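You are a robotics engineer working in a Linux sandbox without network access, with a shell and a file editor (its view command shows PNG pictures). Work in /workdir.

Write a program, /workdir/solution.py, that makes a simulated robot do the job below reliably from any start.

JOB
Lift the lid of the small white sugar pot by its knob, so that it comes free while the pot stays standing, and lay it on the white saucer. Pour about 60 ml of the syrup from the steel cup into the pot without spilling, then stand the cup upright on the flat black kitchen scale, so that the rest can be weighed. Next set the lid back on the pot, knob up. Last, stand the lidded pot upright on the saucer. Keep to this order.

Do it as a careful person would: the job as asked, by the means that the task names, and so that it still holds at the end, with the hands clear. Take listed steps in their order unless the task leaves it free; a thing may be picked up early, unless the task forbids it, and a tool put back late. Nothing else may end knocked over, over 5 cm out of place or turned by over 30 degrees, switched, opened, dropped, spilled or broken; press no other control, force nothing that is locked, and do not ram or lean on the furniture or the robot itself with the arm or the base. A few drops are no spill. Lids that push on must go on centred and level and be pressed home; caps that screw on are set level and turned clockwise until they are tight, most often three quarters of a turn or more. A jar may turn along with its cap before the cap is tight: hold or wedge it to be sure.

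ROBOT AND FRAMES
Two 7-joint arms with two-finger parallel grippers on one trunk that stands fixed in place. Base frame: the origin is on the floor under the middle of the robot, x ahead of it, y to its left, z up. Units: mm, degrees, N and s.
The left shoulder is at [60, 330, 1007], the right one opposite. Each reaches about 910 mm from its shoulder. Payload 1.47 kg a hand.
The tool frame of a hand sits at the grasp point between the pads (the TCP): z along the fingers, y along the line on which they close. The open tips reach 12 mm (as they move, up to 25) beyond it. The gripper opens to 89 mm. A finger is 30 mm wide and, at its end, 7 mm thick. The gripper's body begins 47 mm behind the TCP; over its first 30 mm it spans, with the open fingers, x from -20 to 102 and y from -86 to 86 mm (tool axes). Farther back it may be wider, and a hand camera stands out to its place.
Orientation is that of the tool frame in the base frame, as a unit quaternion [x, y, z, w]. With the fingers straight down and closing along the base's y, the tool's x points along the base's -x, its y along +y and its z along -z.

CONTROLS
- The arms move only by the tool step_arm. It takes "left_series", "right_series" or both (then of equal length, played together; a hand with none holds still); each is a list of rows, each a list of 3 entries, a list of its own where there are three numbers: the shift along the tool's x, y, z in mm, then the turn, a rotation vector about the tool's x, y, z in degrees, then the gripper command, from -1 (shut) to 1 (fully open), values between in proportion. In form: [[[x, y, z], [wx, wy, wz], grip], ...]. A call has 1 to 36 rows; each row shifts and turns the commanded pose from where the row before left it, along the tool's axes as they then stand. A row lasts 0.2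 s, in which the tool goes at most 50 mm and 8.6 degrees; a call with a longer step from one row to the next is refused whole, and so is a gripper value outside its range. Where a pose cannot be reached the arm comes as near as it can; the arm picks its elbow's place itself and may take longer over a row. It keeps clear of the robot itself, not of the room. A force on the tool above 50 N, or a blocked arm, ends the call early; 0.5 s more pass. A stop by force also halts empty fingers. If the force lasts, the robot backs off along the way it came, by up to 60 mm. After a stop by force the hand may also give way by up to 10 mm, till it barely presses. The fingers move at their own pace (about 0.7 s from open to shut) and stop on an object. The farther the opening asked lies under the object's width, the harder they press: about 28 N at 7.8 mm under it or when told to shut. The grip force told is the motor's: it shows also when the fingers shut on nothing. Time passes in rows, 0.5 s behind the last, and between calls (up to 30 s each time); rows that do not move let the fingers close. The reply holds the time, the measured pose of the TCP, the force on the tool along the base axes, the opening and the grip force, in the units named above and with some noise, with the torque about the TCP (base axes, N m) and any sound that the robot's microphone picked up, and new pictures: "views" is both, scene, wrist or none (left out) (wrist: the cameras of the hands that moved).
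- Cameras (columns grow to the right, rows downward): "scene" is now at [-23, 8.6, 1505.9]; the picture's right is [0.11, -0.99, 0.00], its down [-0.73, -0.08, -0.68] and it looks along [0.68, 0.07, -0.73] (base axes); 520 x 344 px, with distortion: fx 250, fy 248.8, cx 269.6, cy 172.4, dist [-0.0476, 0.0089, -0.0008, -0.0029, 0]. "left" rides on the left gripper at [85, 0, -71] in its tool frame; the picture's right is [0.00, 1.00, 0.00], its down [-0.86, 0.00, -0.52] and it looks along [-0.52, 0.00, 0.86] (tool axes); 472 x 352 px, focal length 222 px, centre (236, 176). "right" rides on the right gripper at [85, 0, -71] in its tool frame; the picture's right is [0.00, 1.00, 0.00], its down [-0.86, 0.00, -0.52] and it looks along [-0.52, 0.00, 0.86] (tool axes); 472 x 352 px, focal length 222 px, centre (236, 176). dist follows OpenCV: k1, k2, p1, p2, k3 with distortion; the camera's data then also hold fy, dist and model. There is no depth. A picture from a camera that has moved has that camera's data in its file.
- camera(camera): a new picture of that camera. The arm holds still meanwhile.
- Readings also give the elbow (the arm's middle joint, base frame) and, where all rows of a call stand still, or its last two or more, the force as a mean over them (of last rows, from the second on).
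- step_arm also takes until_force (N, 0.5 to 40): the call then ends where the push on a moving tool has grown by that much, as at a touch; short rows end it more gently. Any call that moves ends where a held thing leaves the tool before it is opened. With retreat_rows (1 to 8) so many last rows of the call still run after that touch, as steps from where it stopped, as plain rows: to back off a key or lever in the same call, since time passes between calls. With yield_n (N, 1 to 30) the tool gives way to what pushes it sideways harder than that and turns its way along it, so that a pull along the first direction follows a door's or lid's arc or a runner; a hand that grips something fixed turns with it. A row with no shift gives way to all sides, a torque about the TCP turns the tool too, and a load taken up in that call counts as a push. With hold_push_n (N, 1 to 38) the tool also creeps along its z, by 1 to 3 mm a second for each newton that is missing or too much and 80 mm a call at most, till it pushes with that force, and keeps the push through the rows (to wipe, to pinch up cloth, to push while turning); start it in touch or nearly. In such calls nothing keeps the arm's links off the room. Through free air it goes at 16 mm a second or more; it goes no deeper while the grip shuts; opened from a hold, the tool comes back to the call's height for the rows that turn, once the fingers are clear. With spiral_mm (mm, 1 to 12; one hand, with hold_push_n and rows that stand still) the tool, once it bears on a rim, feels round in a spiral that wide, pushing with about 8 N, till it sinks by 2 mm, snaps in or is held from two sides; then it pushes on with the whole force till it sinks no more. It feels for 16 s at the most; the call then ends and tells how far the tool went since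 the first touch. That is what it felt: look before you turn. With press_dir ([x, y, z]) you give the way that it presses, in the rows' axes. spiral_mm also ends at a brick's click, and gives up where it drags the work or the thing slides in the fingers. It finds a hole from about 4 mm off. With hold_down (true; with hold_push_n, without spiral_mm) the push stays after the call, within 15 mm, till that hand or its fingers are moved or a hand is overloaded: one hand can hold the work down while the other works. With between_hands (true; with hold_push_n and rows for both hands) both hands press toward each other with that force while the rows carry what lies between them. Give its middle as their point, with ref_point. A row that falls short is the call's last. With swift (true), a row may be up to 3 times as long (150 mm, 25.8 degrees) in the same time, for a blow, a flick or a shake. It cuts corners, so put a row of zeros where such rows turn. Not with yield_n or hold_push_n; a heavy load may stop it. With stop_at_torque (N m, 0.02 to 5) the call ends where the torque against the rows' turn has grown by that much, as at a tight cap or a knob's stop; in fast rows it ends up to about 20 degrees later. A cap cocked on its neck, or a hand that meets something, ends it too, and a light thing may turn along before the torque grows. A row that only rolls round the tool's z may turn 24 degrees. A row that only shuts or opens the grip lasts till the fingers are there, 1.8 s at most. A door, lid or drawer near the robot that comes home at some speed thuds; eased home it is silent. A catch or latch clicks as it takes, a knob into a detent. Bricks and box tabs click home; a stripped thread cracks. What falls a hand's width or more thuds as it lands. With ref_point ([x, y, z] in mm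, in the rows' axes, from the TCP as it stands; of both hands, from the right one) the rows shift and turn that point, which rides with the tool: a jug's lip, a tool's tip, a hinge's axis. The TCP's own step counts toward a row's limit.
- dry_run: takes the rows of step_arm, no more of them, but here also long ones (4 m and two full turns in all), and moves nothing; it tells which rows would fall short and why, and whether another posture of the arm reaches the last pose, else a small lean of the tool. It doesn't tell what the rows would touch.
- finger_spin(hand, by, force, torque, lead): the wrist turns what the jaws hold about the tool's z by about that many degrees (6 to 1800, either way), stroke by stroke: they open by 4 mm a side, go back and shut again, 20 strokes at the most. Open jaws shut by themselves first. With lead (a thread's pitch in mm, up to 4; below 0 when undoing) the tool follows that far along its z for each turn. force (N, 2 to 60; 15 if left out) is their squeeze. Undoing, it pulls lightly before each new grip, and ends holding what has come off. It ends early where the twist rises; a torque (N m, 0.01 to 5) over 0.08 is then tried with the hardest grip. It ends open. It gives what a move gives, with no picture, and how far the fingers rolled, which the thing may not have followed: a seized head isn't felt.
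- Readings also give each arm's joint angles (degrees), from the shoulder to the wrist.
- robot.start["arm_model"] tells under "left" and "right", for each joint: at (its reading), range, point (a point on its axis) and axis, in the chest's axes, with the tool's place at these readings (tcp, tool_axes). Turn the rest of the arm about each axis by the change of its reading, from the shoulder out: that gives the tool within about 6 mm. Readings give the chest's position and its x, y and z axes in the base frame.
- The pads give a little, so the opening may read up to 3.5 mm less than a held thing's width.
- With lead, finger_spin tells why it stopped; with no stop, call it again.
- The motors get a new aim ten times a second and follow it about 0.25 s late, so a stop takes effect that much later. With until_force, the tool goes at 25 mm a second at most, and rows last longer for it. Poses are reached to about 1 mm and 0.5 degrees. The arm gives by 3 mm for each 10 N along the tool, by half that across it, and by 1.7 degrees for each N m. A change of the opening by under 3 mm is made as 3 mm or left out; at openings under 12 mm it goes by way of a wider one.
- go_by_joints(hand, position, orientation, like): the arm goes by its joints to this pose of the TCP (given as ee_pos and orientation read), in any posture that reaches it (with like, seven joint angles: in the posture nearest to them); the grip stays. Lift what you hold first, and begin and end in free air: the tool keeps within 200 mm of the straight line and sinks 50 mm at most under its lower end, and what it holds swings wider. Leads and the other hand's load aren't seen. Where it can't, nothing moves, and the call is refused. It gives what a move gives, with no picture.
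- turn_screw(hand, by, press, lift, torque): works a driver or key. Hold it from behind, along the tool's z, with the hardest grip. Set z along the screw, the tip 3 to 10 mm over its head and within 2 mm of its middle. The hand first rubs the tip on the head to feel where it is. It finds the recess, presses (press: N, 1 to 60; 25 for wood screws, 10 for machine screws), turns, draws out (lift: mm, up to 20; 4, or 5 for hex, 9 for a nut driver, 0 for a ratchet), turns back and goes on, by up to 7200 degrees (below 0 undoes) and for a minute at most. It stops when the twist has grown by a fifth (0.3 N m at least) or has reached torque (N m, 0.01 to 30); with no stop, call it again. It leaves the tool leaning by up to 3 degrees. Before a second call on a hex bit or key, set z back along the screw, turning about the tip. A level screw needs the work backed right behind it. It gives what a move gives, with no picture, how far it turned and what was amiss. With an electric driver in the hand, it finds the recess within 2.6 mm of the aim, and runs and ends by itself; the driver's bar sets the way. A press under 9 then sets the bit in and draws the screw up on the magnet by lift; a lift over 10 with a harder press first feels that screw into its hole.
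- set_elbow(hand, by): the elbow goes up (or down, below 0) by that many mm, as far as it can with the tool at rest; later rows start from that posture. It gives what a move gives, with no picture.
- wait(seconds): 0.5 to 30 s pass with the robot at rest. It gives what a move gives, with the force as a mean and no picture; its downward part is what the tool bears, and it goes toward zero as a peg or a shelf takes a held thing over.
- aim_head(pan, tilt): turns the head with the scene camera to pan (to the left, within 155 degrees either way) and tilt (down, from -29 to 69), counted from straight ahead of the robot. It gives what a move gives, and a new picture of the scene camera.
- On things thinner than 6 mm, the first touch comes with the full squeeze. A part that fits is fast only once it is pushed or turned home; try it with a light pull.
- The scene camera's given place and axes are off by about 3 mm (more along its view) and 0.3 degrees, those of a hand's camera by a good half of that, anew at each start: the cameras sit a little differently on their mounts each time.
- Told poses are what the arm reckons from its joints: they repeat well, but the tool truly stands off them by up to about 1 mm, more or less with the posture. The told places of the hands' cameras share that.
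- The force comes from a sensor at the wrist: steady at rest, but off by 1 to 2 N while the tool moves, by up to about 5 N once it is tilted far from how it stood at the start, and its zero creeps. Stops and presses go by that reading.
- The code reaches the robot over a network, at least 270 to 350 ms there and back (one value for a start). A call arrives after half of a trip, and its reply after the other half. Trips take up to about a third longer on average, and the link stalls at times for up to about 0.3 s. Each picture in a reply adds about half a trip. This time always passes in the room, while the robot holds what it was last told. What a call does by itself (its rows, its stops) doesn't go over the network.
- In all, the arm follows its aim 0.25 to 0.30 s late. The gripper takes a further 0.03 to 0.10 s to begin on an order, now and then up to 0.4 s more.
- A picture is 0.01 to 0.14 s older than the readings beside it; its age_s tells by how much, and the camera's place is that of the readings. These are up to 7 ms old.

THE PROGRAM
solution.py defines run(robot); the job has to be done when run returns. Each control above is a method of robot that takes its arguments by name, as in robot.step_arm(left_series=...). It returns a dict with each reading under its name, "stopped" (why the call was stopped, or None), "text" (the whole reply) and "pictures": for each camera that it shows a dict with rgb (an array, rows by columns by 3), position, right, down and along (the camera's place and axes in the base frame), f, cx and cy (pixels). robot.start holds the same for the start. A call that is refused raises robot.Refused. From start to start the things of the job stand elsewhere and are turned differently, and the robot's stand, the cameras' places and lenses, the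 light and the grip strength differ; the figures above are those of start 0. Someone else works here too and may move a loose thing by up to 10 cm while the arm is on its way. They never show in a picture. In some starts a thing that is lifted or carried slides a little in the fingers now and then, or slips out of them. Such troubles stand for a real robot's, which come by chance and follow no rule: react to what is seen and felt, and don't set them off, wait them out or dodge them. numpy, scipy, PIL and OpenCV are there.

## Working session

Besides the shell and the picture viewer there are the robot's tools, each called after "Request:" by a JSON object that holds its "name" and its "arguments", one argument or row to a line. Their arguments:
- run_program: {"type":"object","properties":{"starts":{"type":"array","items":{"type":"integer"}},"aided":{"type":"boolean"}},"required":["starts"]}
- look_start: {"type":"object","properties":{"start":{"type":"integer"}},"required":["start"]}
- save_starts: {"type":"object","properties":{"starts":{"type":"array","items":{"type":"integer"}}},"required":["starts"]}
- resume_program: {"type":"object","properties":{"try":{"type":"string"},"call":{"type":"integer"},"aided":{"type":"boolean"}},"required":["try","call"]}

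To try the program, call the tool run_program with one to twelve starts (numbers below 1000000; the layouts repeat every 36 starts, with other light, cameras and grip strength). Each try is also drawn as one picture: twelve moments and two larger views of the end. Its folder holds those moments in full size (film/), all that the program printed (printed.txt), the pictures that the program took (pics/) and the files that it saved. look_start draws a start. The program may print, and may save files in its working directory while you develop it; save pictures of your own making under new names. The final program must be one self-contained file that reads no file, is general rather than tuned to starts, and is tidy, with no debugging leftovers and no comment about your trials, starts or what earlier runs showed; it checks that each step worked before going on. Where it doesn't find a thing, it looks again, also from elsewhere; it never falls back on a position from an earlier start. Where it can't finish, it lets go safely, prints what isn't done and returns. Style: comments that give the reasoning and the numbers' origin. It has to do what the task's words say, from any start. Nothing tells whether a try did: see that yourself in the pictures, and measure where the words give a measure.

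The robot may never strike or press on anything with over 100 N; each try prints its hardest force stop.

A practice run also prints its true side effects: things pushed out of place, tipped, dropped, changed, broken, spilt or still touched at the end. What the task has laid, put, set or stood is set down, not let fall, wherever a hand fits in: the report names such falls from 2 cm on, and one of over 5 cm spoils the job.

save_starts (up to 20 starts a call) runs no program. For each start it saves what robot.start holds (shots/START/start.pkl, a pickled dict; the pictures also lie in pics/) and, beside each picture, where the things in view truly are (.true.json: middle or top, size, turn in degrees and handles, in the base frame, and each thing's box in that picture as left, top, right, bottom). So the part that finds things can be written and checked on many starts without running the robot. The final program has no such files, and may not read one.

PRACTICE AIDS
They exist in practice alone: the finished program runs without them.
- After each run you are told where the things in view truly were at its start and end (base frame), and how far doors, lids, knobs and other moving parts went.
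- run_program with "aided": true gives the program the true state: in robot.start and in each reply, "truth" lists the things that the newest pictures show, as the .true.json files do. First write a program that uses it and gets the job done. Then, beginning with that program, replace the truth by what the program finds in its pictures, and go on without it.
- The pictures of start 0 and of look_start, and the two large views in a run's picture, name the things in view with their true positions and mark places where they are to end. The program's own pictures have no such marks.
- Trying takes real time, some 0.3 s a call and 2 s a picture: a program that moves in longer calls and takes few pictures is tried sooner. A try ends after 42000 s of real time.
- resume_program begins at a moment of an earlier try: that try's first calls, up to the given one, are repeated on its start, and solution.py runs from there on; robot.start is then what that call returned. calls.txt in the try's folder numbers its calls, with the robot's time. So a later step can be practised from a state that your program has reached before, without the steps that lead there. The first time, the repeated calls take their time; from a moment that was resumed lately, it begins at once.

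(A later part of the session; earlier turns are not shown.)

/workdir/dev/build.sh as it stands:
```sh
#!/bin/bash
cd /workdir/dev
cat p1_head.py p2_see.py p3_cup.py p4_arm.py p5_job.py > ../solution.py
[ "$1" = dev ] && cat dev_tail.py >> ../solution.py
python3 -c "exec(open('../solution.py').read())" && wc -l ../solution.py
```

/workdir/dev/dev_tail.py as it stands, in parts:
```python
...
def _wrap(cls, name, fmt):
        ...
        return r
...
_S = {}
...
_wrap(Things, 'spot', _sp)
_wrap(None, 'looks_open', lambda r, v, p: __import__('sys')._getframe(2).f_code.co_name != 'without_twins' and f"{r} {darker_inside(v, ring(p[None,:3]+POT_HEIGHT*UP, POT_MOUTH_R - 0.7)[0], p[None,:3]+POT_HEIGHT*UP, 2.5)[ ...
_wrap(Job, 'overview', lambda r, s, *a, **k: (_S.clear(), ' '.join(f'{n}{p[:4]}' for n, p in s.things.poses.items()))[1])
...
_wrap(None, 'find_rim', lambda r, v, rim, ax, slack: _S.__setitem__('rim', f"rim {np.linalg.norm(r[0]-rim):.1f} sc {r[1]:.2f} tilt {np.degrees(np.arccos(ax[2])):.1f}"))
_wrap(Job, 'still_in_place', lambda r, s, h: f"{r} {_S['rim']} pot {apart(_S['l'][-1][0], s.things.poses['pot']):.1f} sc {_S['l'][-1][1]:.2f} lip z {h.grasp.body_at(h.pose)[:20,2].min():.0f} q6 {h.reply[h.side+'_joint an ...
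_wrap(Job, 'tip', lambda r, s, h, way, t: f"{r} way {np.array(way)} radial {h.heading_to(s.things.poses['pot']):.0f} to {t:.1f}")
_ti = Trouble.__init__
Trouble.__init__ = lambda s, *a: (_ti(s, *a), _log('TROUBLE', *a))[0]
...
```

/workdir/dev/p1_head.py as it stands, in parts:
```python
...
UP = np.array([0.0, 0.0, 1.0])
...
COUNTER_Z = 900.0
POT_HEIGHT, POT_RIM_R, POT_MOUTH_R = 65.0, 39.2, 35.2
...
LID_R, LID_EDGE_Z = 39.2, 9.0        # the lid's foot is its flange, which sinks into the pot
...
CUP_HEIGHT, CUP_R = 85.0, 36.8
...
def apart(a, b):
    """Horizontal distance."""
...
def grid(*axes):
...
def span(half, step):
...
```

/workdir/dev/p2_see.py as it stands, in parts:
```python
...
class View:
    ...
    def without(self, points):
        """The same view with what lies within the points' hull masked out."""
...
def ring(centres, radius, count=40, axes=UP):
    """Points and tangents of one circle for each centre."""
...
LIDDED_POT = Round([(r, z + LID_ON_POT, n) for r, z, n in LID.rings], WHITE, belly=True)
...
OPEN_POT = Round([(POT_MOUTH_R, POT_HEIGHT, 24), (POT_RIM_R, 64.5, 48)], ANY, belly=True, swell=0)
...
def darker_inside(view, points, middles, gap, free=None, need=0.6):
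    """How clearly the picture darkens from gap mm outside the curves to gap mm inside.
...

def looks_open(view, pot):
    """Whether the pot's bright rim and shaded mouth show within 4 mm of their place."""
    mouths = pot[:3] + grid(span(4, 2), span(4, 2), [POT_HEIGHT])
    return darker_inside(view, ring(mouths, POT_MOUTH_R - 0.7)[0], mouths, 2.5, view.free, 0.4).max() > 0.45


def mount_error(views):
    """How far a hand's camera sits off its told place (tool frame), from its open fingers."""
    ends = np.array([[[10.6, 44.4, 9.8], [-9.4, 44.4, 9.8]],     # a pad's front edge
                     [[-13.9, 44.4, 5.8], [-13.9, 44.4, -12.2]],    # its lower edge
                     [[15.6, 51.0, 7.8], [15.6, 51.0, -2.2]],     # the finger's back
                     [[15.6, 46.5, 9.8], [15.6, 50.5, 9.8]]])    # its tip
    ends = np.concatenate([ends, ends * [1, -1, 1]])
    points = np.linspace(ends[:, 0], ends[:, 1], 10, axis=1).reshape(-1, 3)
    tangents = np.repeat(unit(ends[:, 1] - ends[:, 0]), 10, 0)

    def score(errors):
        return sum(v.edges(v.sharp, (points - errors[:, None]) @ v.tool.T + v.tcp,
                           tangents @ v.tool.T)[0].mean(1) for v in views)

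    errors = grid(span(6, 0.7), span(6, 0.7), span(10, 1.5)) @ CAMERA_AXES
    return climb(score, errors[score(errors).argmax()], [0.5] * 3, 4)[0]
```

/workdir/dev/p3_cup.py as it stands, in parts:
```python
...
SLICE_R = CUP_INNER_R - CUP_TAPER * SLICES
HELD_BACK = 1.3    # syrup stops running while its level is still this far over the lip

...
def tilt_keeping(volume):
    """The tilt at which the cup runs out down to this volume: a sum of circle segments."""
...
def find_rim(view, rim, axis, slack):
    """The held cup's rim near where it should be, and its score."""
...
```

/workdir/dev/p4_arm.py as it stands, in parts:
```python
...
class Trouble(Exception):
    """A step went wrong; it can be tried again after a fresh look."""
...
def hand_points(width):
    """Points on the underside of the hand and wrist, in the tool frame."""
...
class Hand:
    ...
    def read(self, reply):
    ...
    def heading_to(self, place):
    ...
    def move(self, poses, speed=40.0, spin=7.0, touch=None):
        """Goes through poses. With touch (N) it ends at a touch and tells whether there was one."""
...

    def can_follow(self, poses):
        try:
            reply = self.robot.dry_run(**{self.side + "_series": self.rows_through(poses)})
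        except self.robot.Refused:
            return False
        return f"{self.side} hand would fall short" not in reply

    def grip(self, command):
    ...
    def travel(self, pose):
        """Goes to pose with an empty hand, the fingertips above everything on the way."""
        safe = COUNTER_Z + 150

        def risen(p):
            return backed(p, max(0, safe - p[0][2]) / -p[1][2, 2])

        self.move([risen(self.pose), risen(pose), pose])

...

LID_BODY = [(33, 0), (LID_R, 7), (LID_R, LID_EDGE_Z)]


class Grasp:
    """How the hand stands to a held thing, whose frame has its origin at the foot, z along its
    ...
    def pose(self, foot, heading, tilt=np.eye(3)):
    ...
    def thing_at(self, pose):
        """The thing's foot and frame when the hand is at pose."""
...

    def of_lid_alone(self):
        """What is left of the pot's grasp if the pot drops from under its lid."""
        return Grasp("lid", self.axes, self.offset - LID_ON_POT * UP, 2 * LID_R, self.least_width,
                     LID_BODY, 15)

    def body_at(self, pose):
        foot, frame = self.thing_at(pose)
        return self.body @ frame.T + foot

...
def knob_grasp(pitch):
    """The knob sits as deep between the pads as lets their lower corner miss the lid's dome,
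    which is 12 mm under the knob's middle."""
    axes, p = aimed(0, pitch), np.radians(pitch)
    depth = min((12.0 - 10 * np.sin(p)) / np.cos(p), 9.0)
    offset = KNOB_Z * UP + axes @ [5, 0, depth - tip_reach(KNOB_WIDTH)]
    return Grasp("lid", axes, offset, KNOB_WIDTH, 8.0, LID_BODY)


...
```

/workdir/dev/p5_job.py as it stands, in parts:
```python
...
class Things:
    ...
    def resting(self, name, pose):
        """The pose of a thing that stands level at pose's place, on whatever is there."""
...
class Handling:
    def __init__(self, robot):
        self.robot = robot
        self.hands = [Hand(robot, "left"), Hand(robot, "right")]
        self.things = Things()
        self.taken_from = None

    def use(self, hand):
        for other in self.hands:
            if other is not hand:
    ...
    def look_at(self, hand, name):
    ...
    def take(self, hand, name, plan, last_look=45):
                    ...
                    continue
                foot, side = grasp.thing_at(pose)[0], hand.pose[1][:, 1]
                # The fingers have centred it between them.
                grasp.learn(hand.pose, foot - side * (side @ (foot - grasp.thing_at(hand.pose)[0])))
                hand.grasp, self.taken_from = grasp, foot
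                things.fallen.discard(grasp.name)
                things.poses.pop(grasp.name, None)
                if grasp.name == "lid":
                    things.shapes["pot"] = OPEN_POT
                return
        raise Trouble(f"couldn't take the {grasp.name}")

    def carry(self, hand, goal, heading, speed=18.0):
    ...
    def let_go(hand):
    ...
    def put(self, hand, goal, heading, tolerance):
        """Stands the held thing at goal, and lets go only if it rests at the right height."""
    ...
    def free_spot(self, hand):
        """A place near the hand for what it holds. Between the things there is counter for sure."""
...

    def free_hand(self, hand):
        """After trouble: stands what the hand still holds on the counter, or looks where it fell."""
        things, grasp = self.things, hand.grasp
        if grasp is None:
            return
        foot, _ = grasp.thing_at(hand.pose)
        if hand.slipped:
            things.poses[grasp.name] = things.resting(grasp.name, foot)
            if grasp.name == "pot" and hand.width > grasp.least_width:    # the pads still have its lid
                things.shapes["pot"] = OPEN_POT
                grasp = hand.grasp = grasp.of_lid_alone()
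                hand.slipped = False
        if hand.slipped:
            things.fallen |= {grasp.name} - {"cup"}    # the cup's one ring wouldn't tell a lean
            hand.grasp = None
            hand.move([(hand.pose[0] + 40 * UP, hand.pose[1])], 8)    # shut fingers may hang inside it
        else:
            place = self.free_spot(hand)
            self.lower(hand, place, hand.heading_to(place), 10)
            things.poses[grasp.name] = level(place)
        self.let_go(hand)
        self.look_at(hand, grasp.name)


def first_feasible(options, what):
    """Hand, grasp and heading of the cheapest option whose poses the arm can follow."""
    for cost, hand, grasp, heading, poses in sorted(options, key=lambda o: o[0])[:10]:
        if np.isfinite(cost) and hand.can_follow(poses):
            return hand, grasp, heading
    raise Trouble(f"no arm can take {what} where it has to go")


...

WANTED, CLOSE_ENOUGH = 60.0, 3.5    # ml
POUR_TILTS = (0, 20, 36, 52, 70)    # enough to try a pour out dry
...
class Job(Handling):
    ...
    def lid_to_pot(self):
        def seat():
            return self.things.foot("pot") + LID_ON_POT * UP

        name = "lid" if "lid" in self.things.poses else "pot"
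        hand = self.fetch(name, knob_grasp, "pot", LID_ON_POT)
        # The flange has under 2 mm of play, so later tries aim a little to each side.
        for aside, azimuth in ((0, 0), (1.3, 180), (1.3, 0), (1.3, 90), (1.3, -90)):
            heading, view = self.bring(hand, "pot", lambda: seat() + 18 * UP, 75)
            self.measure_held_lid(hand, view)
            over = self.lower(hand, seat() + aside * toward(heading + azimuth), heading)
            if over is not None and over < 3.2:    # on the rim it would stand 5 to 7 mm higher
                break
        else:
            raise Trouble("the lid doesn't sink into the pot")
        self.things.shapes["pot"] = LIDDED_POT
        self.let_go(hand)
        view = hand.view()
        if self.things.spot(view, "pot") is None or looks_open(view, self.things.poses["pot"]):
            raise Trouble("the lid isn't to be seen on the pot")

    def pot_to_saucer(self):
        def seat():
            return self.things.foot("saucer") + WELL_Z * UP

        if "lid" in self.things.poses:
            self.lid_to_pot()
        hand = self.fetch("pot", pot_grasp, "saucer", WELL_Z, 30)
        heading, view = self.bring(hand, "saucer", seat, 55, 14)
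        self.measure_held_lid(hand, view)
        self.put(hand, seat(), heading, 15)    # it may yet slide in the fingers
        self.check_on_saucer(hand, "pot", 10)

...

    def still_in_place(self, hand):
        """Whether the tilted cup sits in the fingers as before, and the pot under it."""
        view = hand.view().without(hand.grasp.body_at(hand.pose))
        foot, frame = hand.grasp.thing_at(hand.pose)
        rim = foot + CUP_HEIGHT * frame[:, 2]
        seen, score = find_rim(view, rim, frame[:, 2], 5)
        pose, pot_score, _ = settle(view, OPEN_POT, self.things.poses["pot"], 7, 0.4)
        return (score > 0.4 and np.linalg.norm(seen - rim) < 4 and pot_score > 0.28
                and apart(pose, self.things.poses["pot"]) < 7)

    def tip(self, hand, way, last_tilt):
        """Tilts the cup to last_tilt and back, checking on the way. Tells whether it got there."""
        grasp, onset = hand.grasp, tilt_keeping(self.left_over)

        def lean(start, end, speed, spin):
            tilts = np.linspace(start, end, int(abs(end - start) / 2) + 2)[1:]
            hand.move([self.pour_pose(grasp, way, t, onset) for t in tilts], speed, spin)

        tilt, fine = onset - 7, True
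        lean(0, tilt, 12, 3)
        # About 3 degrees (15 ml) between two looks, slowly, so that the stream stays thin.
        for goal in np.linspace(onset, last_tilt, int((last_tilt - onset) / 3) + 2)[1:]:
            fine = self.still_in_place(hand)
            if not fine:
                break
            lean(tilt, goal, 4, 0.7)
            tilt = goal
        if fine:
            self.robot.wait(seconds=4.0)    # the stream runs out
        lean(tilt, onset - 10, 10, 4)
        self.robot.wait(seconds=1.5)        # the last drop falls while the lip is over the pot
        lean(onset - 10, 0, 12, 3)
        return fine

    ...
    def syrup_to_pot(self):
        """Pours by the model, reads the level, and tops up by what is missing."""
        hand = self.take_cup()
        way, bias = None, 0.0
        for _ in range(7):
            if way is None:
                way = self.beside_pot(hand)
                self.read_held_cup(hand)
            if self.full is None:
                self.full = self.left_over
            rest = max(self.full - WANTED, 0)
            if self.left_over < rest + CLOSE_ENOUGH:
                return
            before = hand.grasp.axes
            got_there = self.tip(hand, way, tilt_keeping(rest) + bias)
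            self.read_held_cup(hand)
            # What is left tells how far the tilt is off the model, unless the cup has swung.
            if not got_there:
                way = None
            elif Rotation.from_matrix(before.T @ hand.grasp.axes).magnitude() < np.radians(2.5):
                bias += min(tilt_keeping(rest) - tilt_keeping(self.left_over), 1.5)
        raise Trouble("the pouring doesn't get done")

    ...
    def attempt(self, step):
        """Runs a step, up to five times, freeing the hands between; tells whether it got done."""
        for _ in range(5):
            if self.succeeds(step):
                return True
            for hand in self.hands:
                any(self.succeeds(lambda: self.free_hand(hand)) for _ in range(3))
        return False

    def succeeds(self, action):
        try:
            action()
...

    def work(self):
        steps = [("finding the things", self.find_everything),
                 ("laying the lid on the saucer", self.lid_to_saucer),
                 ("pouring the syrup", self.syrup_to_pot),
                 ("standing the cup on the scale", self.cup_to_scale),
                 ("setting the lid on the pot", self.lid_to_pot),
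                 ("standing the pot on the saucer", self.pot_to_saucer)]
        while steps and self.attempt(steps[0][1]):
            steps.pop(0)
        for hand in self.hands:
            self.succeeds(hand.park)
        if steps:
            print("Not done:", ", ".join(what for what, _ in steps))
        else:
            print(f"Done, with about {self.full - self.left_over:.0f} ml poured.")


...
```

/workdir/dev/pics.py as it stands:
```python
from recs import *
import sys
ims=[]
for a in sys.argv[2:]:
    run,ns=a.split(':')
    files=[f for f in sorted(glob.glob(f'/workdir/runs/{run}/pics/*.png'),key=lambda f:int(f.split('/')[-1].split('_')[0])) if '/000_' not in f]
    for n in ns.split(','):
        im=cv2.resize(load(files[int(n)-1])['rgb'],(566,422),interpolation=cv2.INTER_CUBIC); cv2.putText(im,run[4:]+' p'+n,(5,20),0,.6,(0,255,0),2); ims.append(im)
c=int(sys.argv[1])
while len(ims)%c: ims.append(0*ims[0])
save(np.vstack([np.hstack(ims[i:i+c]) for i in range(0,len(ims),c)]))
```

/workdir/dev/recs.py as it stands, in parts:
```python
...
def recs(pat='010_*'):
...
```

```bash
cd /workdir/dev; python3 - <<'E'
s=open('p2_see.py').read()
old=s[s.index('def looks_open'):s.index('def mount_error')]
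new='''def looks_open(view, pot, slack=0):
    """Whether the pot shows its bright rim around a shaded mouth, within slack mm of its place."""
    mouths = pot[:3] + grid(span(slack, 2), span(slack, 2), [POT_HEIGHT])
    edges = ring(mouths, POT_MOUTH_R - 0.7)[0]
    return darker_inside(view, edges, mouths, 2.5, view.free, 0.4).max() > 0.45


'''
open('p2_see.py','w').write(s.replace(old,new))

s=open('p3_cup.py').read()
open('p3_cup.py','w').write(s.replace("HELD_BACK = 1.3","HELD_BACK = 1.5"))

s=open('p4_arm.py').read()
old=s[s.index('    def of_lid_alone'):s.index('    def body_at')]
s=s.replace(old,'')
s=s.replace('''LID_BODY = [(33, 0), (LID_R, 7), (LID_R, LID_EDGE_Z)]


''','').replace('KNOB_WIDTH, 8.0, LID_BODY)','KNOB_WIDTH, 8.0, [(33, 0), (LID_R, 7), (LID_R, LID_EDGE_Z)])')
s=s.replace('''    def can_follow(self, poses):''','''    def rise(self, height, speed, touch=None):
        return self.move([(self.pose[0] + height * UP, self.pose[1])], speed, touch=touch)

    def can_follow(self, poses):''')
open('p4_arm.py','w').write(s)

s=open('p5_job.py').read()
s=s.replace('''                    things.shapes["pot"] = OPEN_POT
                return
        raise Trouble(f"couldn't take''','''                    things.shapes["pot"] = OPEN_POT
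                hand.rise(10, 3)    # straight up, till a lid's flange is out of the pot
                return
        raise Trouble(f"couldn't take''')
old=s[s.index('    def free_hand(self, hand):'):s.index('def first_feasible')]
new='''    def leave_here(self, hand):
        """Gives up a thing that has slipped, without letting fall what may still hang in the pads."""
        things, name = self.things, hand.grasp.name
        things.poses[name] = things.resting(name, hand.grasp.thing_at(hand.pose)[0])
        things.fallen |= {name} - {"cup"}    # the cup's one ring wouldn't tell a lean
        hand.grasp = None
        hand.grip(-1.0)
        height = hand.pose[0][2]
        if hand.width < 4:
            hand.rise(40, 8)    # shut fingers may hang inside it
        else:
            lowest = height + (hand_points(hand.width) @ hand.pose[1][2]).min()
            self.succeeds(lambda: hand.rise(COUNTER_Z + 4 - lowest, 1.5, touch=3.5))
        # Unless the pads had a standing pot's rim, they may have caught or knocked its lid.
        self.lid_in_doubt |= name == "pot" and abs(hand.pose[0][2] - height) > 6
        self.let_go(hand)

    def free_hand(self, hand):
        """After trouble: sets down what the hand has, and looks where that has come to rest."""
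        name = hand.grasp.name
        if not hand.slipped:
            place = self.free_spot(hand)
            self.succeeds(lambda: self.put(hand, place, hand.heading_to(place), 20))
        if hand.grasp:
            self.leave_here(hand)
        self.look_at(hand, name)

    def succeeds(self, action):
        try:
            action()
            return True
        except (Trouble, self.robot.Refused) as trouble:
            print("Trouble:", trouble)
            return False


'''
s=s.replace(old,new)
s=s.replace('''        self.taken_from = None

''','''        self.taken_from = None
        self.lid_in_doubt = False

''')
old=s[s.index('            for hand in self.hands:\n                any('):s.index('    def work(self):')]
new='''            for hand in self.hands:
                if hand.grasp:
                    self.succeeds(lambda: self.free_hand(hand))
        return False

'''
s=s.replace(old,new)
s=s.replace('''        self.things.shapes["pot"] = LIDDED_POT
        self.let_go(hand)''','''        self.things.shapes["pot"], self.lid_in_doubt = LIDDED_POT, False
        self.let_go(hand)''')
s=s.replace('''        if "lid" in self.things.poses:
            self.lid_to_pot()''','''        if self.lid_in_doubt:
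            self.lid_to_pot()''')
old=s[s.index('    def still_in_place'):s.index('    def tip(')]
new='''    def still_in_place(self, hand, slack):
        """Whether the tilted cup's rim is within slack mm of its place, and the pot under it."""
        view = hand.view().without(hand.grasp.body_at(hand.pose))
        foot, frame = hand.grasp.thing_at(hand.pose)
        rim = foot + CUP_HEIGHT * frame[:, 2]
        seen, score = find_rim(view, rim, frame[:, 2], 5)
        return (score > 0.4 and np.linalg.norm(seen - rim) < slack
                and looks_open(view, self.things.poses["pot"], 4))

'''
s=s.replace(old,new)
s=s.replace("def tip(self, hand, way, last_tilt):","def tip(self, hand, way, last_tilt, slack):").replace("self.still_in_place(hand)","self.still_in_place(hand, slack)")
s=s.replace('''        for _ in range(7):
            if way is None:''','''        # Each mm that the rim shifts in the fingers is about a degree of swing, or 4 ml.
        for slack in (1.8, 2.5, 3, 4, 4, 4, 4):
            if way is None:''').replace("tilt_keeping(rest) + bias)","tilt_keeping(rest) + bias, slack)")
s=s.replace("WANTED, CLOSE_ENOUGH = 60.0, 3.5","WANTED, CLOSE_ENOUGH = 60.0, 3.0")
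open('p5_job.py','w').write(s)

s=open('dev_tail.py').read()
s=s.replace("lambda r, v, p: __import__('sys')._getframe(2).f_code.co_name != 'without_twins' and","lambda r, v, p, sl=0: __import__('sys')._getframe(2).f_code.co_name != 'without_twins' and not sl and")
s=s.replace("""lambda r, s, h: f"{r} {_S['rim']} pot {apart(_S['l'][-1][0], s.things.poses['pot']):.1f} sc {_S['l'][-1][1]:.2f} lip""","""lambda r, s, h, sl: f"{r} {_S['rim']} pot {_S['d']:.2f} lip""")
s=s.replace("lambda r, s, h, way, t: f","lambda r, s, h, way, t, sl: f")
s=s.replace("_ti = Trouble","_wrap(None, 'darker_inside', lambda r, *a: _S.__setitem__('d', r.max()))\n_wrap(Hand, 'grip', lambda r, h, c: c < 0 and f\"w {h.width} z {h.pose[0][2]}\")\n_wrap(Hand, 'rise', lambda r, h, *a, **k: a[0] != 10 and f\"{a} {r} z {h.pose[0][2]} w {h.width}\")\n_ti = Trouble")
open('dev_tail.py','w').write(s)
E
./build.sh dev; sed -n '/def syrup_to_pot/,/def cup_to_scale/p' p5_job.py
```

```text
1455 ../solution.py
    def syrup_to_pot(self):
        """Pours by the model, reads the level, and tops up by what is missing."""
        hand = self.take_cup()
        way, bias = None, 0.0
        # Each mm that the rim shifts in the fingers is about a degree of swing, or 4 ml.
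        for slack in (1.8, 2.5, 3, 4, 4, 4, 4):
            if way is None:
                way = self.beside_pot(hand)
                self.read_held_cup(hand)
            if self.full is None:
                self.full = self.left_over
            rest = max(self.full - WANTED, 0)
            if self.left_over < rest + CLOSE_ENOUGH:
                return
            before = hand.grasp.axes
            got_there = self.tip(hand, way, tilt_keeping(rest) + bias, slack)
            self.read_held_cup(hand)
            # What is left tells how far the tilt is off the model, unless the cup has swung.
            if not got_there:
                way = None
            elif Rotation.from_matrix(before.T @ hand.grasp.axes).magnitude() < np.radians(2.5):
                bias += min(tilt_keeping(rest) - tilt_keeping(self.left_over), 1.5)
        raise Trouble("the pouring doesn't get done")

    def cup_to_scale(self):
```

```bash
cd /workdir/dev; python3 - <<'E'
s=open('p4_arm.py').read()
s=s.replace('''        """Goes to pose with an empty hand, the fingertips above everything on the way."""
        safe = COUNTER_Z + 150
''','''        """Goes to pose with the hand open, the fingertips above everything on the way."""
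        self.command, safe = 1.0, COUNTER_Z + 150
''')
open('p4_arm.py','w').write(s)
E
./build.sh dev
```

```text
1455 ../solution.py
```

Request:
{"name": "run_program", "arguments": {
  "starts": [44,2,5,47,49,50,51,52],
  "aided": true
}}

```text
start 44: the program ran to its end; ended at 247 s after 124 calls; force stops 0; side effects: none; picture: runs/014_start44/film.png
truly, at the start (base frame, mm): sugar bowl lid middle [680.0, 289.0, 976.0], turned 0.0 degrees; saucer middle [728.0, 576.0, 910.0], turned -59.0 degrees; steel grounds cup middle [638.0, 118.0, 943.0], turned 107.0 degrees; sugar bowl middle [680.0, 289.0, 932.0], turned 0.0 degrees; kitchen scale pan top [612.0, -81.0, 918.0], turned 90.0 degrees; kitchen scale middle [630.0, -81.0, 909.0], turned 90.0 degrees
truly, at the end (base frame, mm): sugar bowl lid middle [728.0, 576.0, 924.0], turned 30.0 degrees; saucer middle [728.0, 576.0, 910.0], turned -59.0 degrees; steel grounds cup middle [613.0, -83.0, 961.0], turned 92.0 degrees; sugar bowl middle [680.0, 289.0, 932.0], turned 0.0 degrees; kitchen scale pan top [612.0, -81.0, 918.0], turned 90.0 degrees
truly, parts that move: kitchen scale tare button slides from 0 (shut) to 2 (open) mm: -0 at the start, -0 to -0 on the way, -0 at the end; top near back drawers near drawer slides from 0 (shut) to 475 (open) mm: 0 at the start, 0 to 0 on the way, 0 at the end; second near back drawers near drawer slides from 0 (shut) to 475 (open) mm: 0 at the start, 0 to 0 on the way, 0 at the end
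234s c113 p35 TROUBLE the left arm fell short
236s c115 p35 TROUBLE the left arm fell short
238s c117 p35 TROUBLE the left arm fell short
241s c120 p35 TROUBLE the left arm fell short
243s c123 p35 TROUBLE the left arm fell short
Not done: standing the cup on the scale, setting the lid on the pot, standing the pot on the saucer

start 2: the program ran to its end; ended at 226 s after 120 calls; force stops 0; side effects: none; picture: runs/014_start2/film.png
truly, at the start (base frame, mm): sugar bowl lid middle [680.0, 250.0, 976.0], turned 0.0 degrees; saucer middle [628.0, 417.0, 910.0], turned 43.0 degrees; steel grounds cup middle [476.0, 187.0, 943.0], turned 145.0 degrees; sugar bowl middle [680.0, 250.0, 932.0], turned 0.0 degrees; kitchen scale pan top [612.0, -120.0, 918.0], turned 90.0 degrees; kitchen scale middle [630.0, -120.0, 909.0], turned 90.0 degrees
truly, at the end (base frame, mm): sugar bowl lid middle [630.0, 418.0, 982.0], turned 20.0 degrees; saucer middle [628.0, 417.0, 910.0], turned 43.0 degrees; steel grounds cup middle [612.0, -121.0, 961.0], turned 124.0 degrees; sugar bowl middle [630.0, 419.0, 939.0], turned 16.0 degrees; kitchen scale pan top [612.0, -120.0, 918.0], turned 90.0 degrees
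truly, parts that move: kitchen scale tare button slides from 0 (shut) to 2 (open) mm: -0 at the start, -0 to -0 on the way, -0 at the end; top near back drawers near drawer slides from 0 (shut) to 475 (open) mm: 0 at the start, 0 to 0 on the way, 0 at the end; second near back drawers near drawer slides from 0 (shut) to 475 (open) mm: 0 at the start, 0 to 0 on the way, 0 at the end
Done, with about 61 ml poured.

start 5: the program ran to its end; ended at 239 s after 119 calls; force stops 0; side effects: none; picture: runs/014_start5/film.png
truly, at the start (base frame, mm): sugar bowl lid middle [565.0, 50.0, 976.0], turned 0.0 degrees; saucer middle [487.0, 335.0, 910.0], turned 157.0 degrees; steel grounds cup middle [460.0, -130.0, 943.0], turned -43.0 degrees; sugar bowl middle [565.0, 50.0, 932.0], turned 0.0 degrees; kitchen scale pan top [497.0, -320.0, 918.0], turned 90.0 degrees
truly, at the end (base frame, mm): sugar bowl lid middle [488.0, 336.0, 982.0], turned 25.0 degrees; saucer middle [487.0, 335.0, 910.0], turned 157.0 degrees; steel grounds cup middle [496.0, -320.0, 961.0], turned -52.0 degrees; sugar bowl middle [488.0, 336.0, 939.0], turned 29.0 degrees; kitchen scale pan top [497.0, -320.0, 918.0], turned 90.0 degrees; kitchen scale middle [515.0, -320.0, 909.0], turned 90.0 degrees; kitchen scale tare button middle [601.0, -265.0, 919.0], slid to -0.0 (shut 0.0, open 2.0)
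truly, parts that move: kitchen scale tare button slides from 0 (shut) to 2 (open) mm: -0 at the start, -0 to -0 on the way, -0 at the end; top near back drawers near drawer slides from 0 (shut) to 475 (open) mm: 0 at the start, 0 to 0 on the way, 0 at the end; second near back drawers near drawer slides from 0 (shut) to 475 (open) mm: 0 at the start, 0 to 0 on the way, 0 at the end
Done, with about 62 ml poured.

start 47: the program ran to its end; ended at 601 s after 272 calls; force stops 0; side effects: none; picture: runs/014_start47/film.png
truly, at the start (base frame, mm): sugar bowl lid middle [680.0, 25.0, 976.0], turned 0.0 degrees; saucer middle [553.0, 254.0, 910.0], turned -174.0 degrees; steel grounds cup middle [685.0, -102.0, 943.0], turned -40.0 degrees; sugar bowl middle [680.0, 25.0, 932.0], turned 0.0 degrees; kitchen scale pan top [612.0, -345.0, 918.0], turned 90.0 degrees
truly, at the end (base frame, mm): sugar bowl lid middle [504.0, 42.0, 920.0], turned -159.0 degrees; saucer middle [553.0, 254.0, 910.0], turned -174.0 degrees; steel grounds cup middle [614.0, -344.0, 961.0], turned -58.0 degrees; sugar bowl middle [614.0, 127.0, 932.0], turned 0.0 degrees; kitchen scale pan top [612.0, -345.0, 918.0], turned 90.0 degrees; kitchen scale middle [630.0, -345.0, 909.0], turned 90.0 degrees
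truly, parts that move: kitchen scale tare button slides from 0 (shut) to 2 (open) mm: -0 at the start, -0 to -0 on the way, -0 at the end; top near back drawers near drawer slides from 0 (shut) to 475 (open) mm: 0 at the start, 0 to 0 on the way, 0 at the end; second near back drawers near drawer slides from 0 (shut) to 475 (open) mm: 0 at the start, 0 to 0 on the way, 0 at the end
291s c147 p43 TROUBLE the pot doesn't come to rest where it should
296s c148 p43 TROUBLE the left arm fell short
361s c174 p55 TROUBLE not found: pot
419s c198 p67 TROUBLE not found: pot
479s c222 p79 TROUBLE not found: pot
536s c246 p91 TROUBLE not found: pot
593s c270 p103 TROUBLE not found: pot
Not done: standing the pot on the saucer

start 49: the program ran to its end; ended at 233 s after 121 calls; force stops 0; side effects: none; picture: runs/014_start49/film.png
truly, at the start (base frame, mm): sugar bowl lid middle [607.0, 100.0, 976.0], turned 0.0 degrees; saucer middle [609.0, 343.0, 910.0], turned 102.0 degrees; steel grounds cup middle [568.0, -100.0, 943.0], turned -82.0 degrees; sugar bowl middle [607.0, 100.0, 932.0], turned 0.0 degrees; kitchen scale pan top [539.0, -270.0, 918.0], turned 90.0 degrees; kitchen scale middle [557.0, -270.0, 909.0], turned 90.0 degrees; kitchen scale tare button middle [643.0, -215.0, 919.0], slid to -0.0 (shut 0.0, open 2.0)
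truly, at the end (base frame, mm): sugar bowl lid middle [609.0, 343.0, 982.0], turned 25.0 degrees; saucer middle [609.0, 343.0, 910.0], turned 102.0 degrees; steel grounds cup middle [538.0, -270.0, 961.0], turned -78.0 degrees; sugar bowl middle [610.0, 343.0, 939.0], turned 25.0 degrees; kitchen scale pan top [539.0, -270.0, 918.0], turned 90.0 degrees; kitchen scale middle [557.0, -270.0, 909.0], turned 90.0 degrees
truly, parts that move: kitchen scale tare button slides from 0 (shut) to 2 (open) mm: -0 at the start, -0 to -0 on the way, -0 at the end; top near back drawers near drawer slides from 0 (shut) to 475 (open) mm: 0 at the start, 0 to 0 on the way, 0 at the end; second near back drawers near drawer slides from 0 (shut) to 475 (open) mm: 0 at the start, 0 to 0 on the way, 0 at the end
Done, with about 57 ml poured.

start 50: the program ran to its end; ended at 235 s after 119 calls; force stops 0; side effects: none; picture: runs/014_start50/film.png
truly, at the start (base frame, mm): sugar bowl lid middle [680.0, 239.0, 976.0], turned 0.0 degrees; saucer middle [752.0, 460.0, 910.0], turned 174.0 degrees; steel grounds cup middle [521.0, 37.0, 943.0], turned -102.0 degrees; sugar bowl middle [680.0, 239.0, 932.0], turned 0.0 degrees; kitchen scale pan top [612.0, -131.0, 918.0], turned 90.0 degrees; kitchen scale middle [630.0, -131.0, 909.0], turned 90.0 degrees; kitchen scale tare button middle [716.0, -76.0, 919.0], slid to -0.0 (shut 0.0, open 2.0)
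truly, at the end (base frame, mm): sugar bowl lid middle [753.0, 461.0, 982.0], turned 20.0 degrees; saucer middle [752.0, 460.0, 910.0], turned 174.0 degrees; steel grounds cup middle [609.0, -129.0, 961.0], turned -110.0 degrees; sugar bowl middle [754.0, 461.0, 939.0], turned 19.0 degrees; kitchen scale pan top [612.0, -131.0, 918.0], turned 90.0 degrees
truly, parts that move: kitchen scale tare button slides from 0 (shut) to 2 (open) mm: -0 at the start, -0 to -0 on the way, -0 at the end; top near back drawers near drawer slides from 0 (shut) to 475 (open) mm: 0 at the start, 0 to 0 on the way, 0 at the end; second near back drawers near drawer slides from 0 (shut) to 475 (open) mm: 0 at the start, 0 to 0 on the way, 0 at the end
Done, with about 59 ml poured.

start 51: the program ran to its end; ended at 264 s after 132 calls; force stops 0; side effects: none; picture: runs/014_start51/film.png
truly, at the start (base frame, mm): sugar bowl lid middle [559.0, 100.0, 976.0], turned 0.0 degrees; saucer middle [491.0, 356.0, 910.0], turned -127.0 degrees; steel grounds cup middle [735.0, -54.0, 943.0], turned 47.0 degrees; sugar bowl middle [559.0, 100.0, 932.0], turned 0.0 degrees; kitchen scale pan top [491.0, -270.0, 918.0], turned 90.0 degrees
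truly, at the end (base frame, mm): sugar bowl lid middle [492.0, 355.0, 982.0], turned 30.0 degrees; saucer middle [491.0, 356.0, 910.0], turned -127.0 degrees; steel grounds cup middle [489.0, -270.0, 961.0], turned 22.0 degrees; sugar bowl middle [492.0, 355.0, 939.0], turned 30.0 degrees; kitchen scale pan top [491.0, -270.0, 918.0], turned 90.0 degrees; kitchen scale middle [509.0, -270.0, 909.0], turned 90.0 degrees
truly, parts that move: kitchen scale tare button slides from 0 (shut) to 2 (open) mm: -0 at the start, -0 to -0 on the way, -0 at the end; top near back drawers near drawer slides from 0 (shut) to 475 (open) mm: 0 at the start, 0 to 0 on the way, 0 at the end; second near back drawers near drawer slides from 0 (shut) to 475 (open) mm: 0 at the start, 0 to 0 on the way, 0 at the end
Done, with about 64 ml poured.

start 52: the program ran to its end; ended at 221 s after 122 calls; force stops 0; side effects: none; picture: runs/014_start52/film.png
truly, at the start (base frame, mm): sugar bowl lid middle [730.0, 198.0, 976.0], turned 0.0 degrees; saucer middle [565.0, 292.0, 910.0], turned -54.0 degrees; steel grounds cup middle [526.0, -3.0, 943.0], turned -145.0 degrees; sugar bowl middle [730.0, 198.0, 932.0], turned 0.0 degrees; kitchen scale pan top [662.0, -172.0, 918.0], turned 90.0 degrees
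truly, at the end (base frame, mm): sugar bowl lid middle [566.0, 292.0, 982.0], turned 8.0 degrees; saucer middle [565.0, 292.0, 910.0], turned -54.0 degrees; steel grounds cup middle [666.0, -175.0, 961.0], turned -149.0 degrees; sugar bowl middle [565.0, 292.0, 939.0], turned 7.0 degrees; kitchen scale pan top [662.0, -172.0, 918.0], turned 90.0 degrees
truly, parts that move: kitchen scale tare button slides from 0 (shut) to 2 (open) mm: -0 at the start, -0 to -0 on the way, -0 at the end; top near back drawers near drawer slides from 0 (shut) to 475 (open) mm: 0 at the start, 0 to 0 on the way, 0 at the end; second near back drawers near drawer slides from 0 (shut) to 475 (open) mm: 0 at the start, 0 to 0 on the way, 0 at the end
Done, with about 58 ml poured.
```

```bash
cd /workdir; cut -c1-200 runs/014_start44/dev.log | sed -n '17,100p' | grep -v ^Trouble; echo; cut -c1-200 runs/014_start47/dev.log | grep -v ^Trouble | awk '$1+0>215' | head -30
```

```text
77s c40 p13 spot cup off 0.3 [639.3 116.  900.   -0.1] sc 0.97 seen 1.00 T[638, 118, 900]t0 err 2.4
82s c42 p14 spot cup off 0.2 [639.4 116.2 900.   -0.2] sc 0.97 seen 0.60 T[638, 118, 900]t0 err 2.3
84s c43 p14 grip w 68.8 z 949.2
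85s c44 p14 take left cup w 68.8 gf 27.9 pitch 45 spare 264 q [15.3, 8.6, 4.6, 130.7, -2.4, -4.3, 1.0] mount [-0.2  0.5 -0.4]
89s c47 p15 spot pot off 0.2 [680.8 287.9 900.   -2. ] sc 0.76 seen 0.88 T[680, 289, 900]t0 err 1.3
92s c49 p16 read_cup shift [-1.6 -0.5  0.2] tilt [-1. -1.] depth 36.9 V 148.3 sc 0.92 0.88 foot [674.1 194.3 916.7] T[672, 195, 916]t0
98s c51 p17 still_in_place False rim 4.3 sc 0.97 tilt 41.9 pot 0.97 lip z 1016 q6 21.6 T[678, 237, 945]t45
106s c54 p17 tip False way [21.1 86.1] radial -4 to 60.7
109s c56 p18 read_cup shift [5.4 2.3 0.7] tilt [5.7 1.8] depth 36.6 V 149.2 sc 0.98 0.90 foot [670.9 192.2 909.8] T[674, 195, 905]t6
114s c59 p19 read_cup shift [0.2 0.4 0. ] tilt [0.1 0.3] depth 36.6 V 149.2 sc 0.97 0.91 foot [674.3 193.  910.8] T[673, 194, 910]t1
117s c62 p20 spot pot off 0.2 [680.9 287.8 900.   -2. ] sc 0.77 seen 0.77 T[680, 289, 900]t0 err 1.5
120s c64 p21 read_cup shift [ 0.3 -1.   0.2] tilt [ 0.  -0.2] depth 36.5 V 149.6 sc 0.97 0.90 foot [674.4 193.1 911.2] T[673, 194, 911]t1
126s c66 p22 still_in_place True rim 0.8 sc 0.98 tilt 41.6 pot 0.96 lip z 1017 q6 10.8 T[676, 236, 945]t42
130s c68 p23 still_in_place True rim 1.3 sc 0.98 tilt 50.7 pot 0.86 lip z 1007 q6 16.1 T[677, 236, 943]t51
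132s c70 p24 still_in_place True rim 1.4 sc 0.98 tilt 53.1 pot 0.83 lip z 1005 q6 18.2 T[676, 236, 943]t54
135s c72 p25 still_in_place True rim 1.1 sc 0.98 tilt 56.1 pot 0.77 lip z 1003 q6 20.7 T[677, 236, 945]t56
137s c74 p26 still_in_place True rim 1.7 sc 0.99 tilt 58.3 pot 0.76 lip z 1001 q6 22.6 T[676, 237, 945]t59
153s c79 p26 tip True way [21.1 86.1] radial -4 to 60.7
155s c81 p27 read_cup shift [-0.9 -0.5 -0.5] tilt [-0.5  0.3] depth 53.0 V 93.9 sc 0.98 0.92 foot [675.3 192.5 908. ] T[674, 194, 907]t1
162s c83 p28 still_in_place False rim 5.3 sc 0.99 tilt 52.2 pot 0.99 lip z 1006 q6 17.2 T[679, 239, 945]t53
171s c86 p28 tip False way [21.1 86.1] radial -4 to 61.8
173s c88 p29 read_cup shift [4.7 2.8 4. ] tilt [2.3 0.1] depth 53.0 V 93.9 sc 0.99 0.93 foot [676.3 195.3 912.4] T[677, 197, 909]t3
176s c91 p30 spot pot off 1.1 [681.1 288.8 900.   -2. ] sc 0.80 seen 0.79 T[680, 289, 900]t0 err 1.1
179s c93 p31 read_cup shift [ 0.3 -0.7  0.5] tilt [ 0.  -0.1] depth 53.0 V 93.9 sc 0.99 0.92 foot [674.  192.4 919.8] T[673, 194, 919]t1
186s c95 p32 still_in_place True rim 1.6 sc 0.99 tilt 52.5 pot 0.91 lip z 1008 q6 12.4 T[676, 237, 946]t53
204s c100 p32 tip True way [21.1 86.1] radial -4 to 61.8
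206s c102 p33 read_cup shift [2.8 1.1 1.2] tilt [2.3 0.3] depth 55.2 V 86.6 sc 0.98 0.94 foot [675.1 196.1 908.8] T[676, 198, 906]t3
213s c104 p34 spot scale off 1.8 [631.3 -84.4 900.   -0.3] sc 0.94 seen 0.75 T[630, -81, 900]t0 err 3.7
216s c106 p35 read_cup shift [ 1.3 -0.1  0.1] tilt [0. 0.] depth 55.0 V 87.4 sc 0.99 0.92 foot [556.8 -42.7 932.1] T[555, -40, 931]t1
225s c109 p35 lower cup over 0.5 dxy [ 0.9 -0.7] F [0.1, 0.2, -0.7] w 66.8
234s c113 p35 TROUBLE the left arm fell short
236s c115 p35 TROUBLE the left arm fell short
238s c117 p35 TROUBLE the left arm fell short
238s c118 p35 dry left hand would fall short: row 3 (row 3: joint 7 at its end (1 is at the shoulder); short by 5.0 mm and 1.0 degrees; another posture of the arm reaches the last pose)
241s c120 p35 TROUBLE the left arm fell short
241s c121 p35 dry left hand would fall short: row 3 (row 3: joint 7 at its end (1 is at the shoulder); short by 5.0 mm and 1.0 degrees; another posture of the arm reaches the last pose)
243s c123 p35 TROUBLE the left arm fell short
Not done: standing the cup on the scale, setting the lid on the pot, standing the pot on the saucer

223s c111 p33 spot pot off 2.5 [680.5  25.  900.   -2. ] sc 0.94 seen 1.00 T[680, 25, 900]t0 err 0.5
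226s c114 p34 spot lid off 0.2 [553.5 253.7 906.   -0.8] sc 0.84 seen 1.00 T[553, 254, 906]t0 err 0.6
229s c116 p35 spot lid off 0.4 [554.  253.8 906.   -0.4] sc 0.89 seen 1.00 T[553, 254, 906]t0 err 1.0
233s c118 p36 spot lid off 0.4 [553.6 253.9 906.   -0.4] sc 0.89 seen 1.00 T[553, 254, 906]t0 err 0.6
236s c119 p36 grip w 19.7 z 954.8
238s c120 p36 take left lid w 19.7 gf 28.1 pitch 25 spare 292 q [2.6, -9.1, 6.0, 136.8, 2.1, 27.3, -1.9] mount [ 0.2  0.3 -0.7]
242s c122 p37 spot pot off 0.4 [680.8  25.3 900.   -2. ] sc 0.82 seen 0.89 T[680, 25, 900]t0 err 0.9
242s c122 p37 find_held_lid shift [ 0.1  0.6 -1.2] sc 0.88 foot [613.3  59.3 974.5] w [19.7] T[612, 59, 976]t0
251s c125 p37 lower lid over -1.4 dxy [ 0.3 -0.5] F [0.9, 0.8, -0.2] w 19.7
257s c129 p38 spot pot off 0.6 [680.2  25.1 900.    1. ] sc 0.92 seen 1.00 T[680, 25, 900]t0 err 0.2
257s c129 p38 looks_open False -0.00
261s c132 p39 spot saucer off 0.3 [553.9 254.1 900.   -0.4] sc 0.97 seen 1.00 T[553, 254, 900]t0 err 0.9
264s c135 p40 spot pot off 0.8 [681.   24.9 900.   -0.5] sc 0.90 seen 1.00 T[680, 25, 900]t0 err 1.0
267s c137 p41 spot pot off 0.2 [681.   24.7 900.   -0.8] sc 0.71 seen 1.00 T[680, 25, 900]t0 err 1.0
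270s c139 p42 spot pot off 2.4 [683.2  23.8 900.    1.4] sc 0.52 seen 0.61 T[680, 25, 900]t0 err 3.4
274s c141 p42 grip w 85.3 z 955.8
276s c142 p42 take left pot w 85.3 gf 27.8 pitch 25 spare 102 q [15.5, 28.8, 13.2, 88.2, -9.8, 39.3, 5.7] mount [ 0.2  0.3 -0.7]
282s c144 p43 spot saucer off 0.3 [554.  253.8 900.   -0.5] sc 0.93 seen 0.72 T[553, 254, 900]t0 err 1.0
282s c144 p43 find_held_lid shift [-2.1  7.9  0.1] sc 0.33 foot [497.1 269.9 998.6] w [76.8] T[514, 260, 974]t0
291s c147 p43 lower pot over None dxy [ 0.2 -0.4] F [0.8, 0.9, -0.5] w 76.8
291s c147 p43 TROUBLE the pot doesn't come to rest where it should
296s c148 p43 TROUBLE the left arm fell short
298s c149 p43 grip w 76.8 z 986.8
299s c150 p43 rise (np.float64(-60.96475180335415), 1.5) True z 986.7 w 76.8
306s c155 p44 spot pot off None [572.6 105.7 900.    0. ] sc 0.02 seen 9.00 T[614, 127, 900]t0 err 46.6
314s c157 p45 spot pot off 51.3 [618.8 127.8 917.8   0. ][-13.5  -0.6] sc 0.79 seen 9.00 T[614, 127, 900]t0 err 4.9
323s c159 p46 spot pot off None [618.8 127.8 917.8   0. ][-13.5  -0.6] sc 0.00 seen 9.00 T[614, 127, 900]t0 err 4.9
361s c174 p55 TROUBLE not found: pot
370s c178 p56 spot saucer off 0.3 [554.  254.1 900.   -0.4] sc 0.97 seen 1.00 T[553, 254, 900]t0 err 1.0
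373s c181 p57 spot pot off None [618.8 127.8 917.8   0. ][-13.5  -0.6] sc 0.00 seen 9.00 T[614, 127, 900]t0 err 4.9
```

```bash
cd /workdir/dev; cat > t18.py <<'E'
from recs import *
prev=None
for r in list(recs('011_*'))+list(recs('012_*'))+list(recs('014_*')):
    if r['held'] and not prev['held']: print(r['run'],r['held'],r['width'],'tare',prev['force'],'dF',np.array(r['force'])-prev['force']) if r['held']=='pot' else None
    prev=r
E
python3 t18.py; python3 pics.py 3 014_start47:42,43,44,45,46,47
```

```text
011_start19 pot 84.3 tare [0.0, -0.2, 0.3] dF [ 0.3  0.  -3.6]
011_start21 pot 84.4 tare [0.1, 0.0, 0.0] dF [ 0.1  0.  -3.3]
011_start29 pot 85.1 tare [0.1, 0.0, 0.1] dF [ 0.4  0.  -3.7]
011_start3 pot 84.8 tare [-0.6, -1.2, 1.4] dF [ 0.5  0.3 -4.1]
011_start34 pot 84.7 tare [-0.3, 0.1, 0.7] dF [ 0.5 -0.8 -3.5]
011_start6 pot 77.9 tare [-0.1, -0.4, 0.3] dF [ 0.4  0.  -3.8]
011_start9 pot 84.0 tare [0.0, 0.0, -0.5] dF [-0.3  0.1 -3.1]
012_start2 pot 82.8 tare [-0.3, -0.4, -0.4] dF [ 0.1 -0.1 -3.9]
012_start34 pot 84.7 tare [-1.6, 1.2, 1.7] dF [ 1.6 -2.1 -4.1]
012_start43 pot 85.1 tare [0.0, 0.6, 0.8] dF [ 0.  -0.6 -3.7]
012_start46 pot 85.3 tare [0.5, -0.1, 0.7] dF [-0.1  0.  -3.9]
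012_start6 pot 77.9 tare [-0.1, 0.0, -0.4] dF [ 0.5 -0.7 -2.9]
014_start2 pot 85.1 tare [-0.3, -0.2, -0.4] dF [ 0.1  0.  -3.4]
014_start47 pot 76.8 tare [1.0, 0.8, -0.6] dF [-0.2 -0.1 -0.1]
014_start49 pot 83.2 tare [1.0, -1.4, -1.4] dF [ 0.3 -0.2 -3.2]
014_start5 pot 85.1 tare [0.1, -0.1, -0.1] dF [ 0.6  0.3 -3.6]
014_start50 pot 84.0 tare [-0.3, 0.4, 0.2] dF [ 0.1 -0.1 -3.9]
014_start51 pot 79.9 tare [0.3, -1.1, -0.1] dF [ 0.2 -0.7 -3.5]
014_start52 pot 84.8 tare [0.9, 1.6, -2.0] dF [ 0.  -0.4 -3. ]
```

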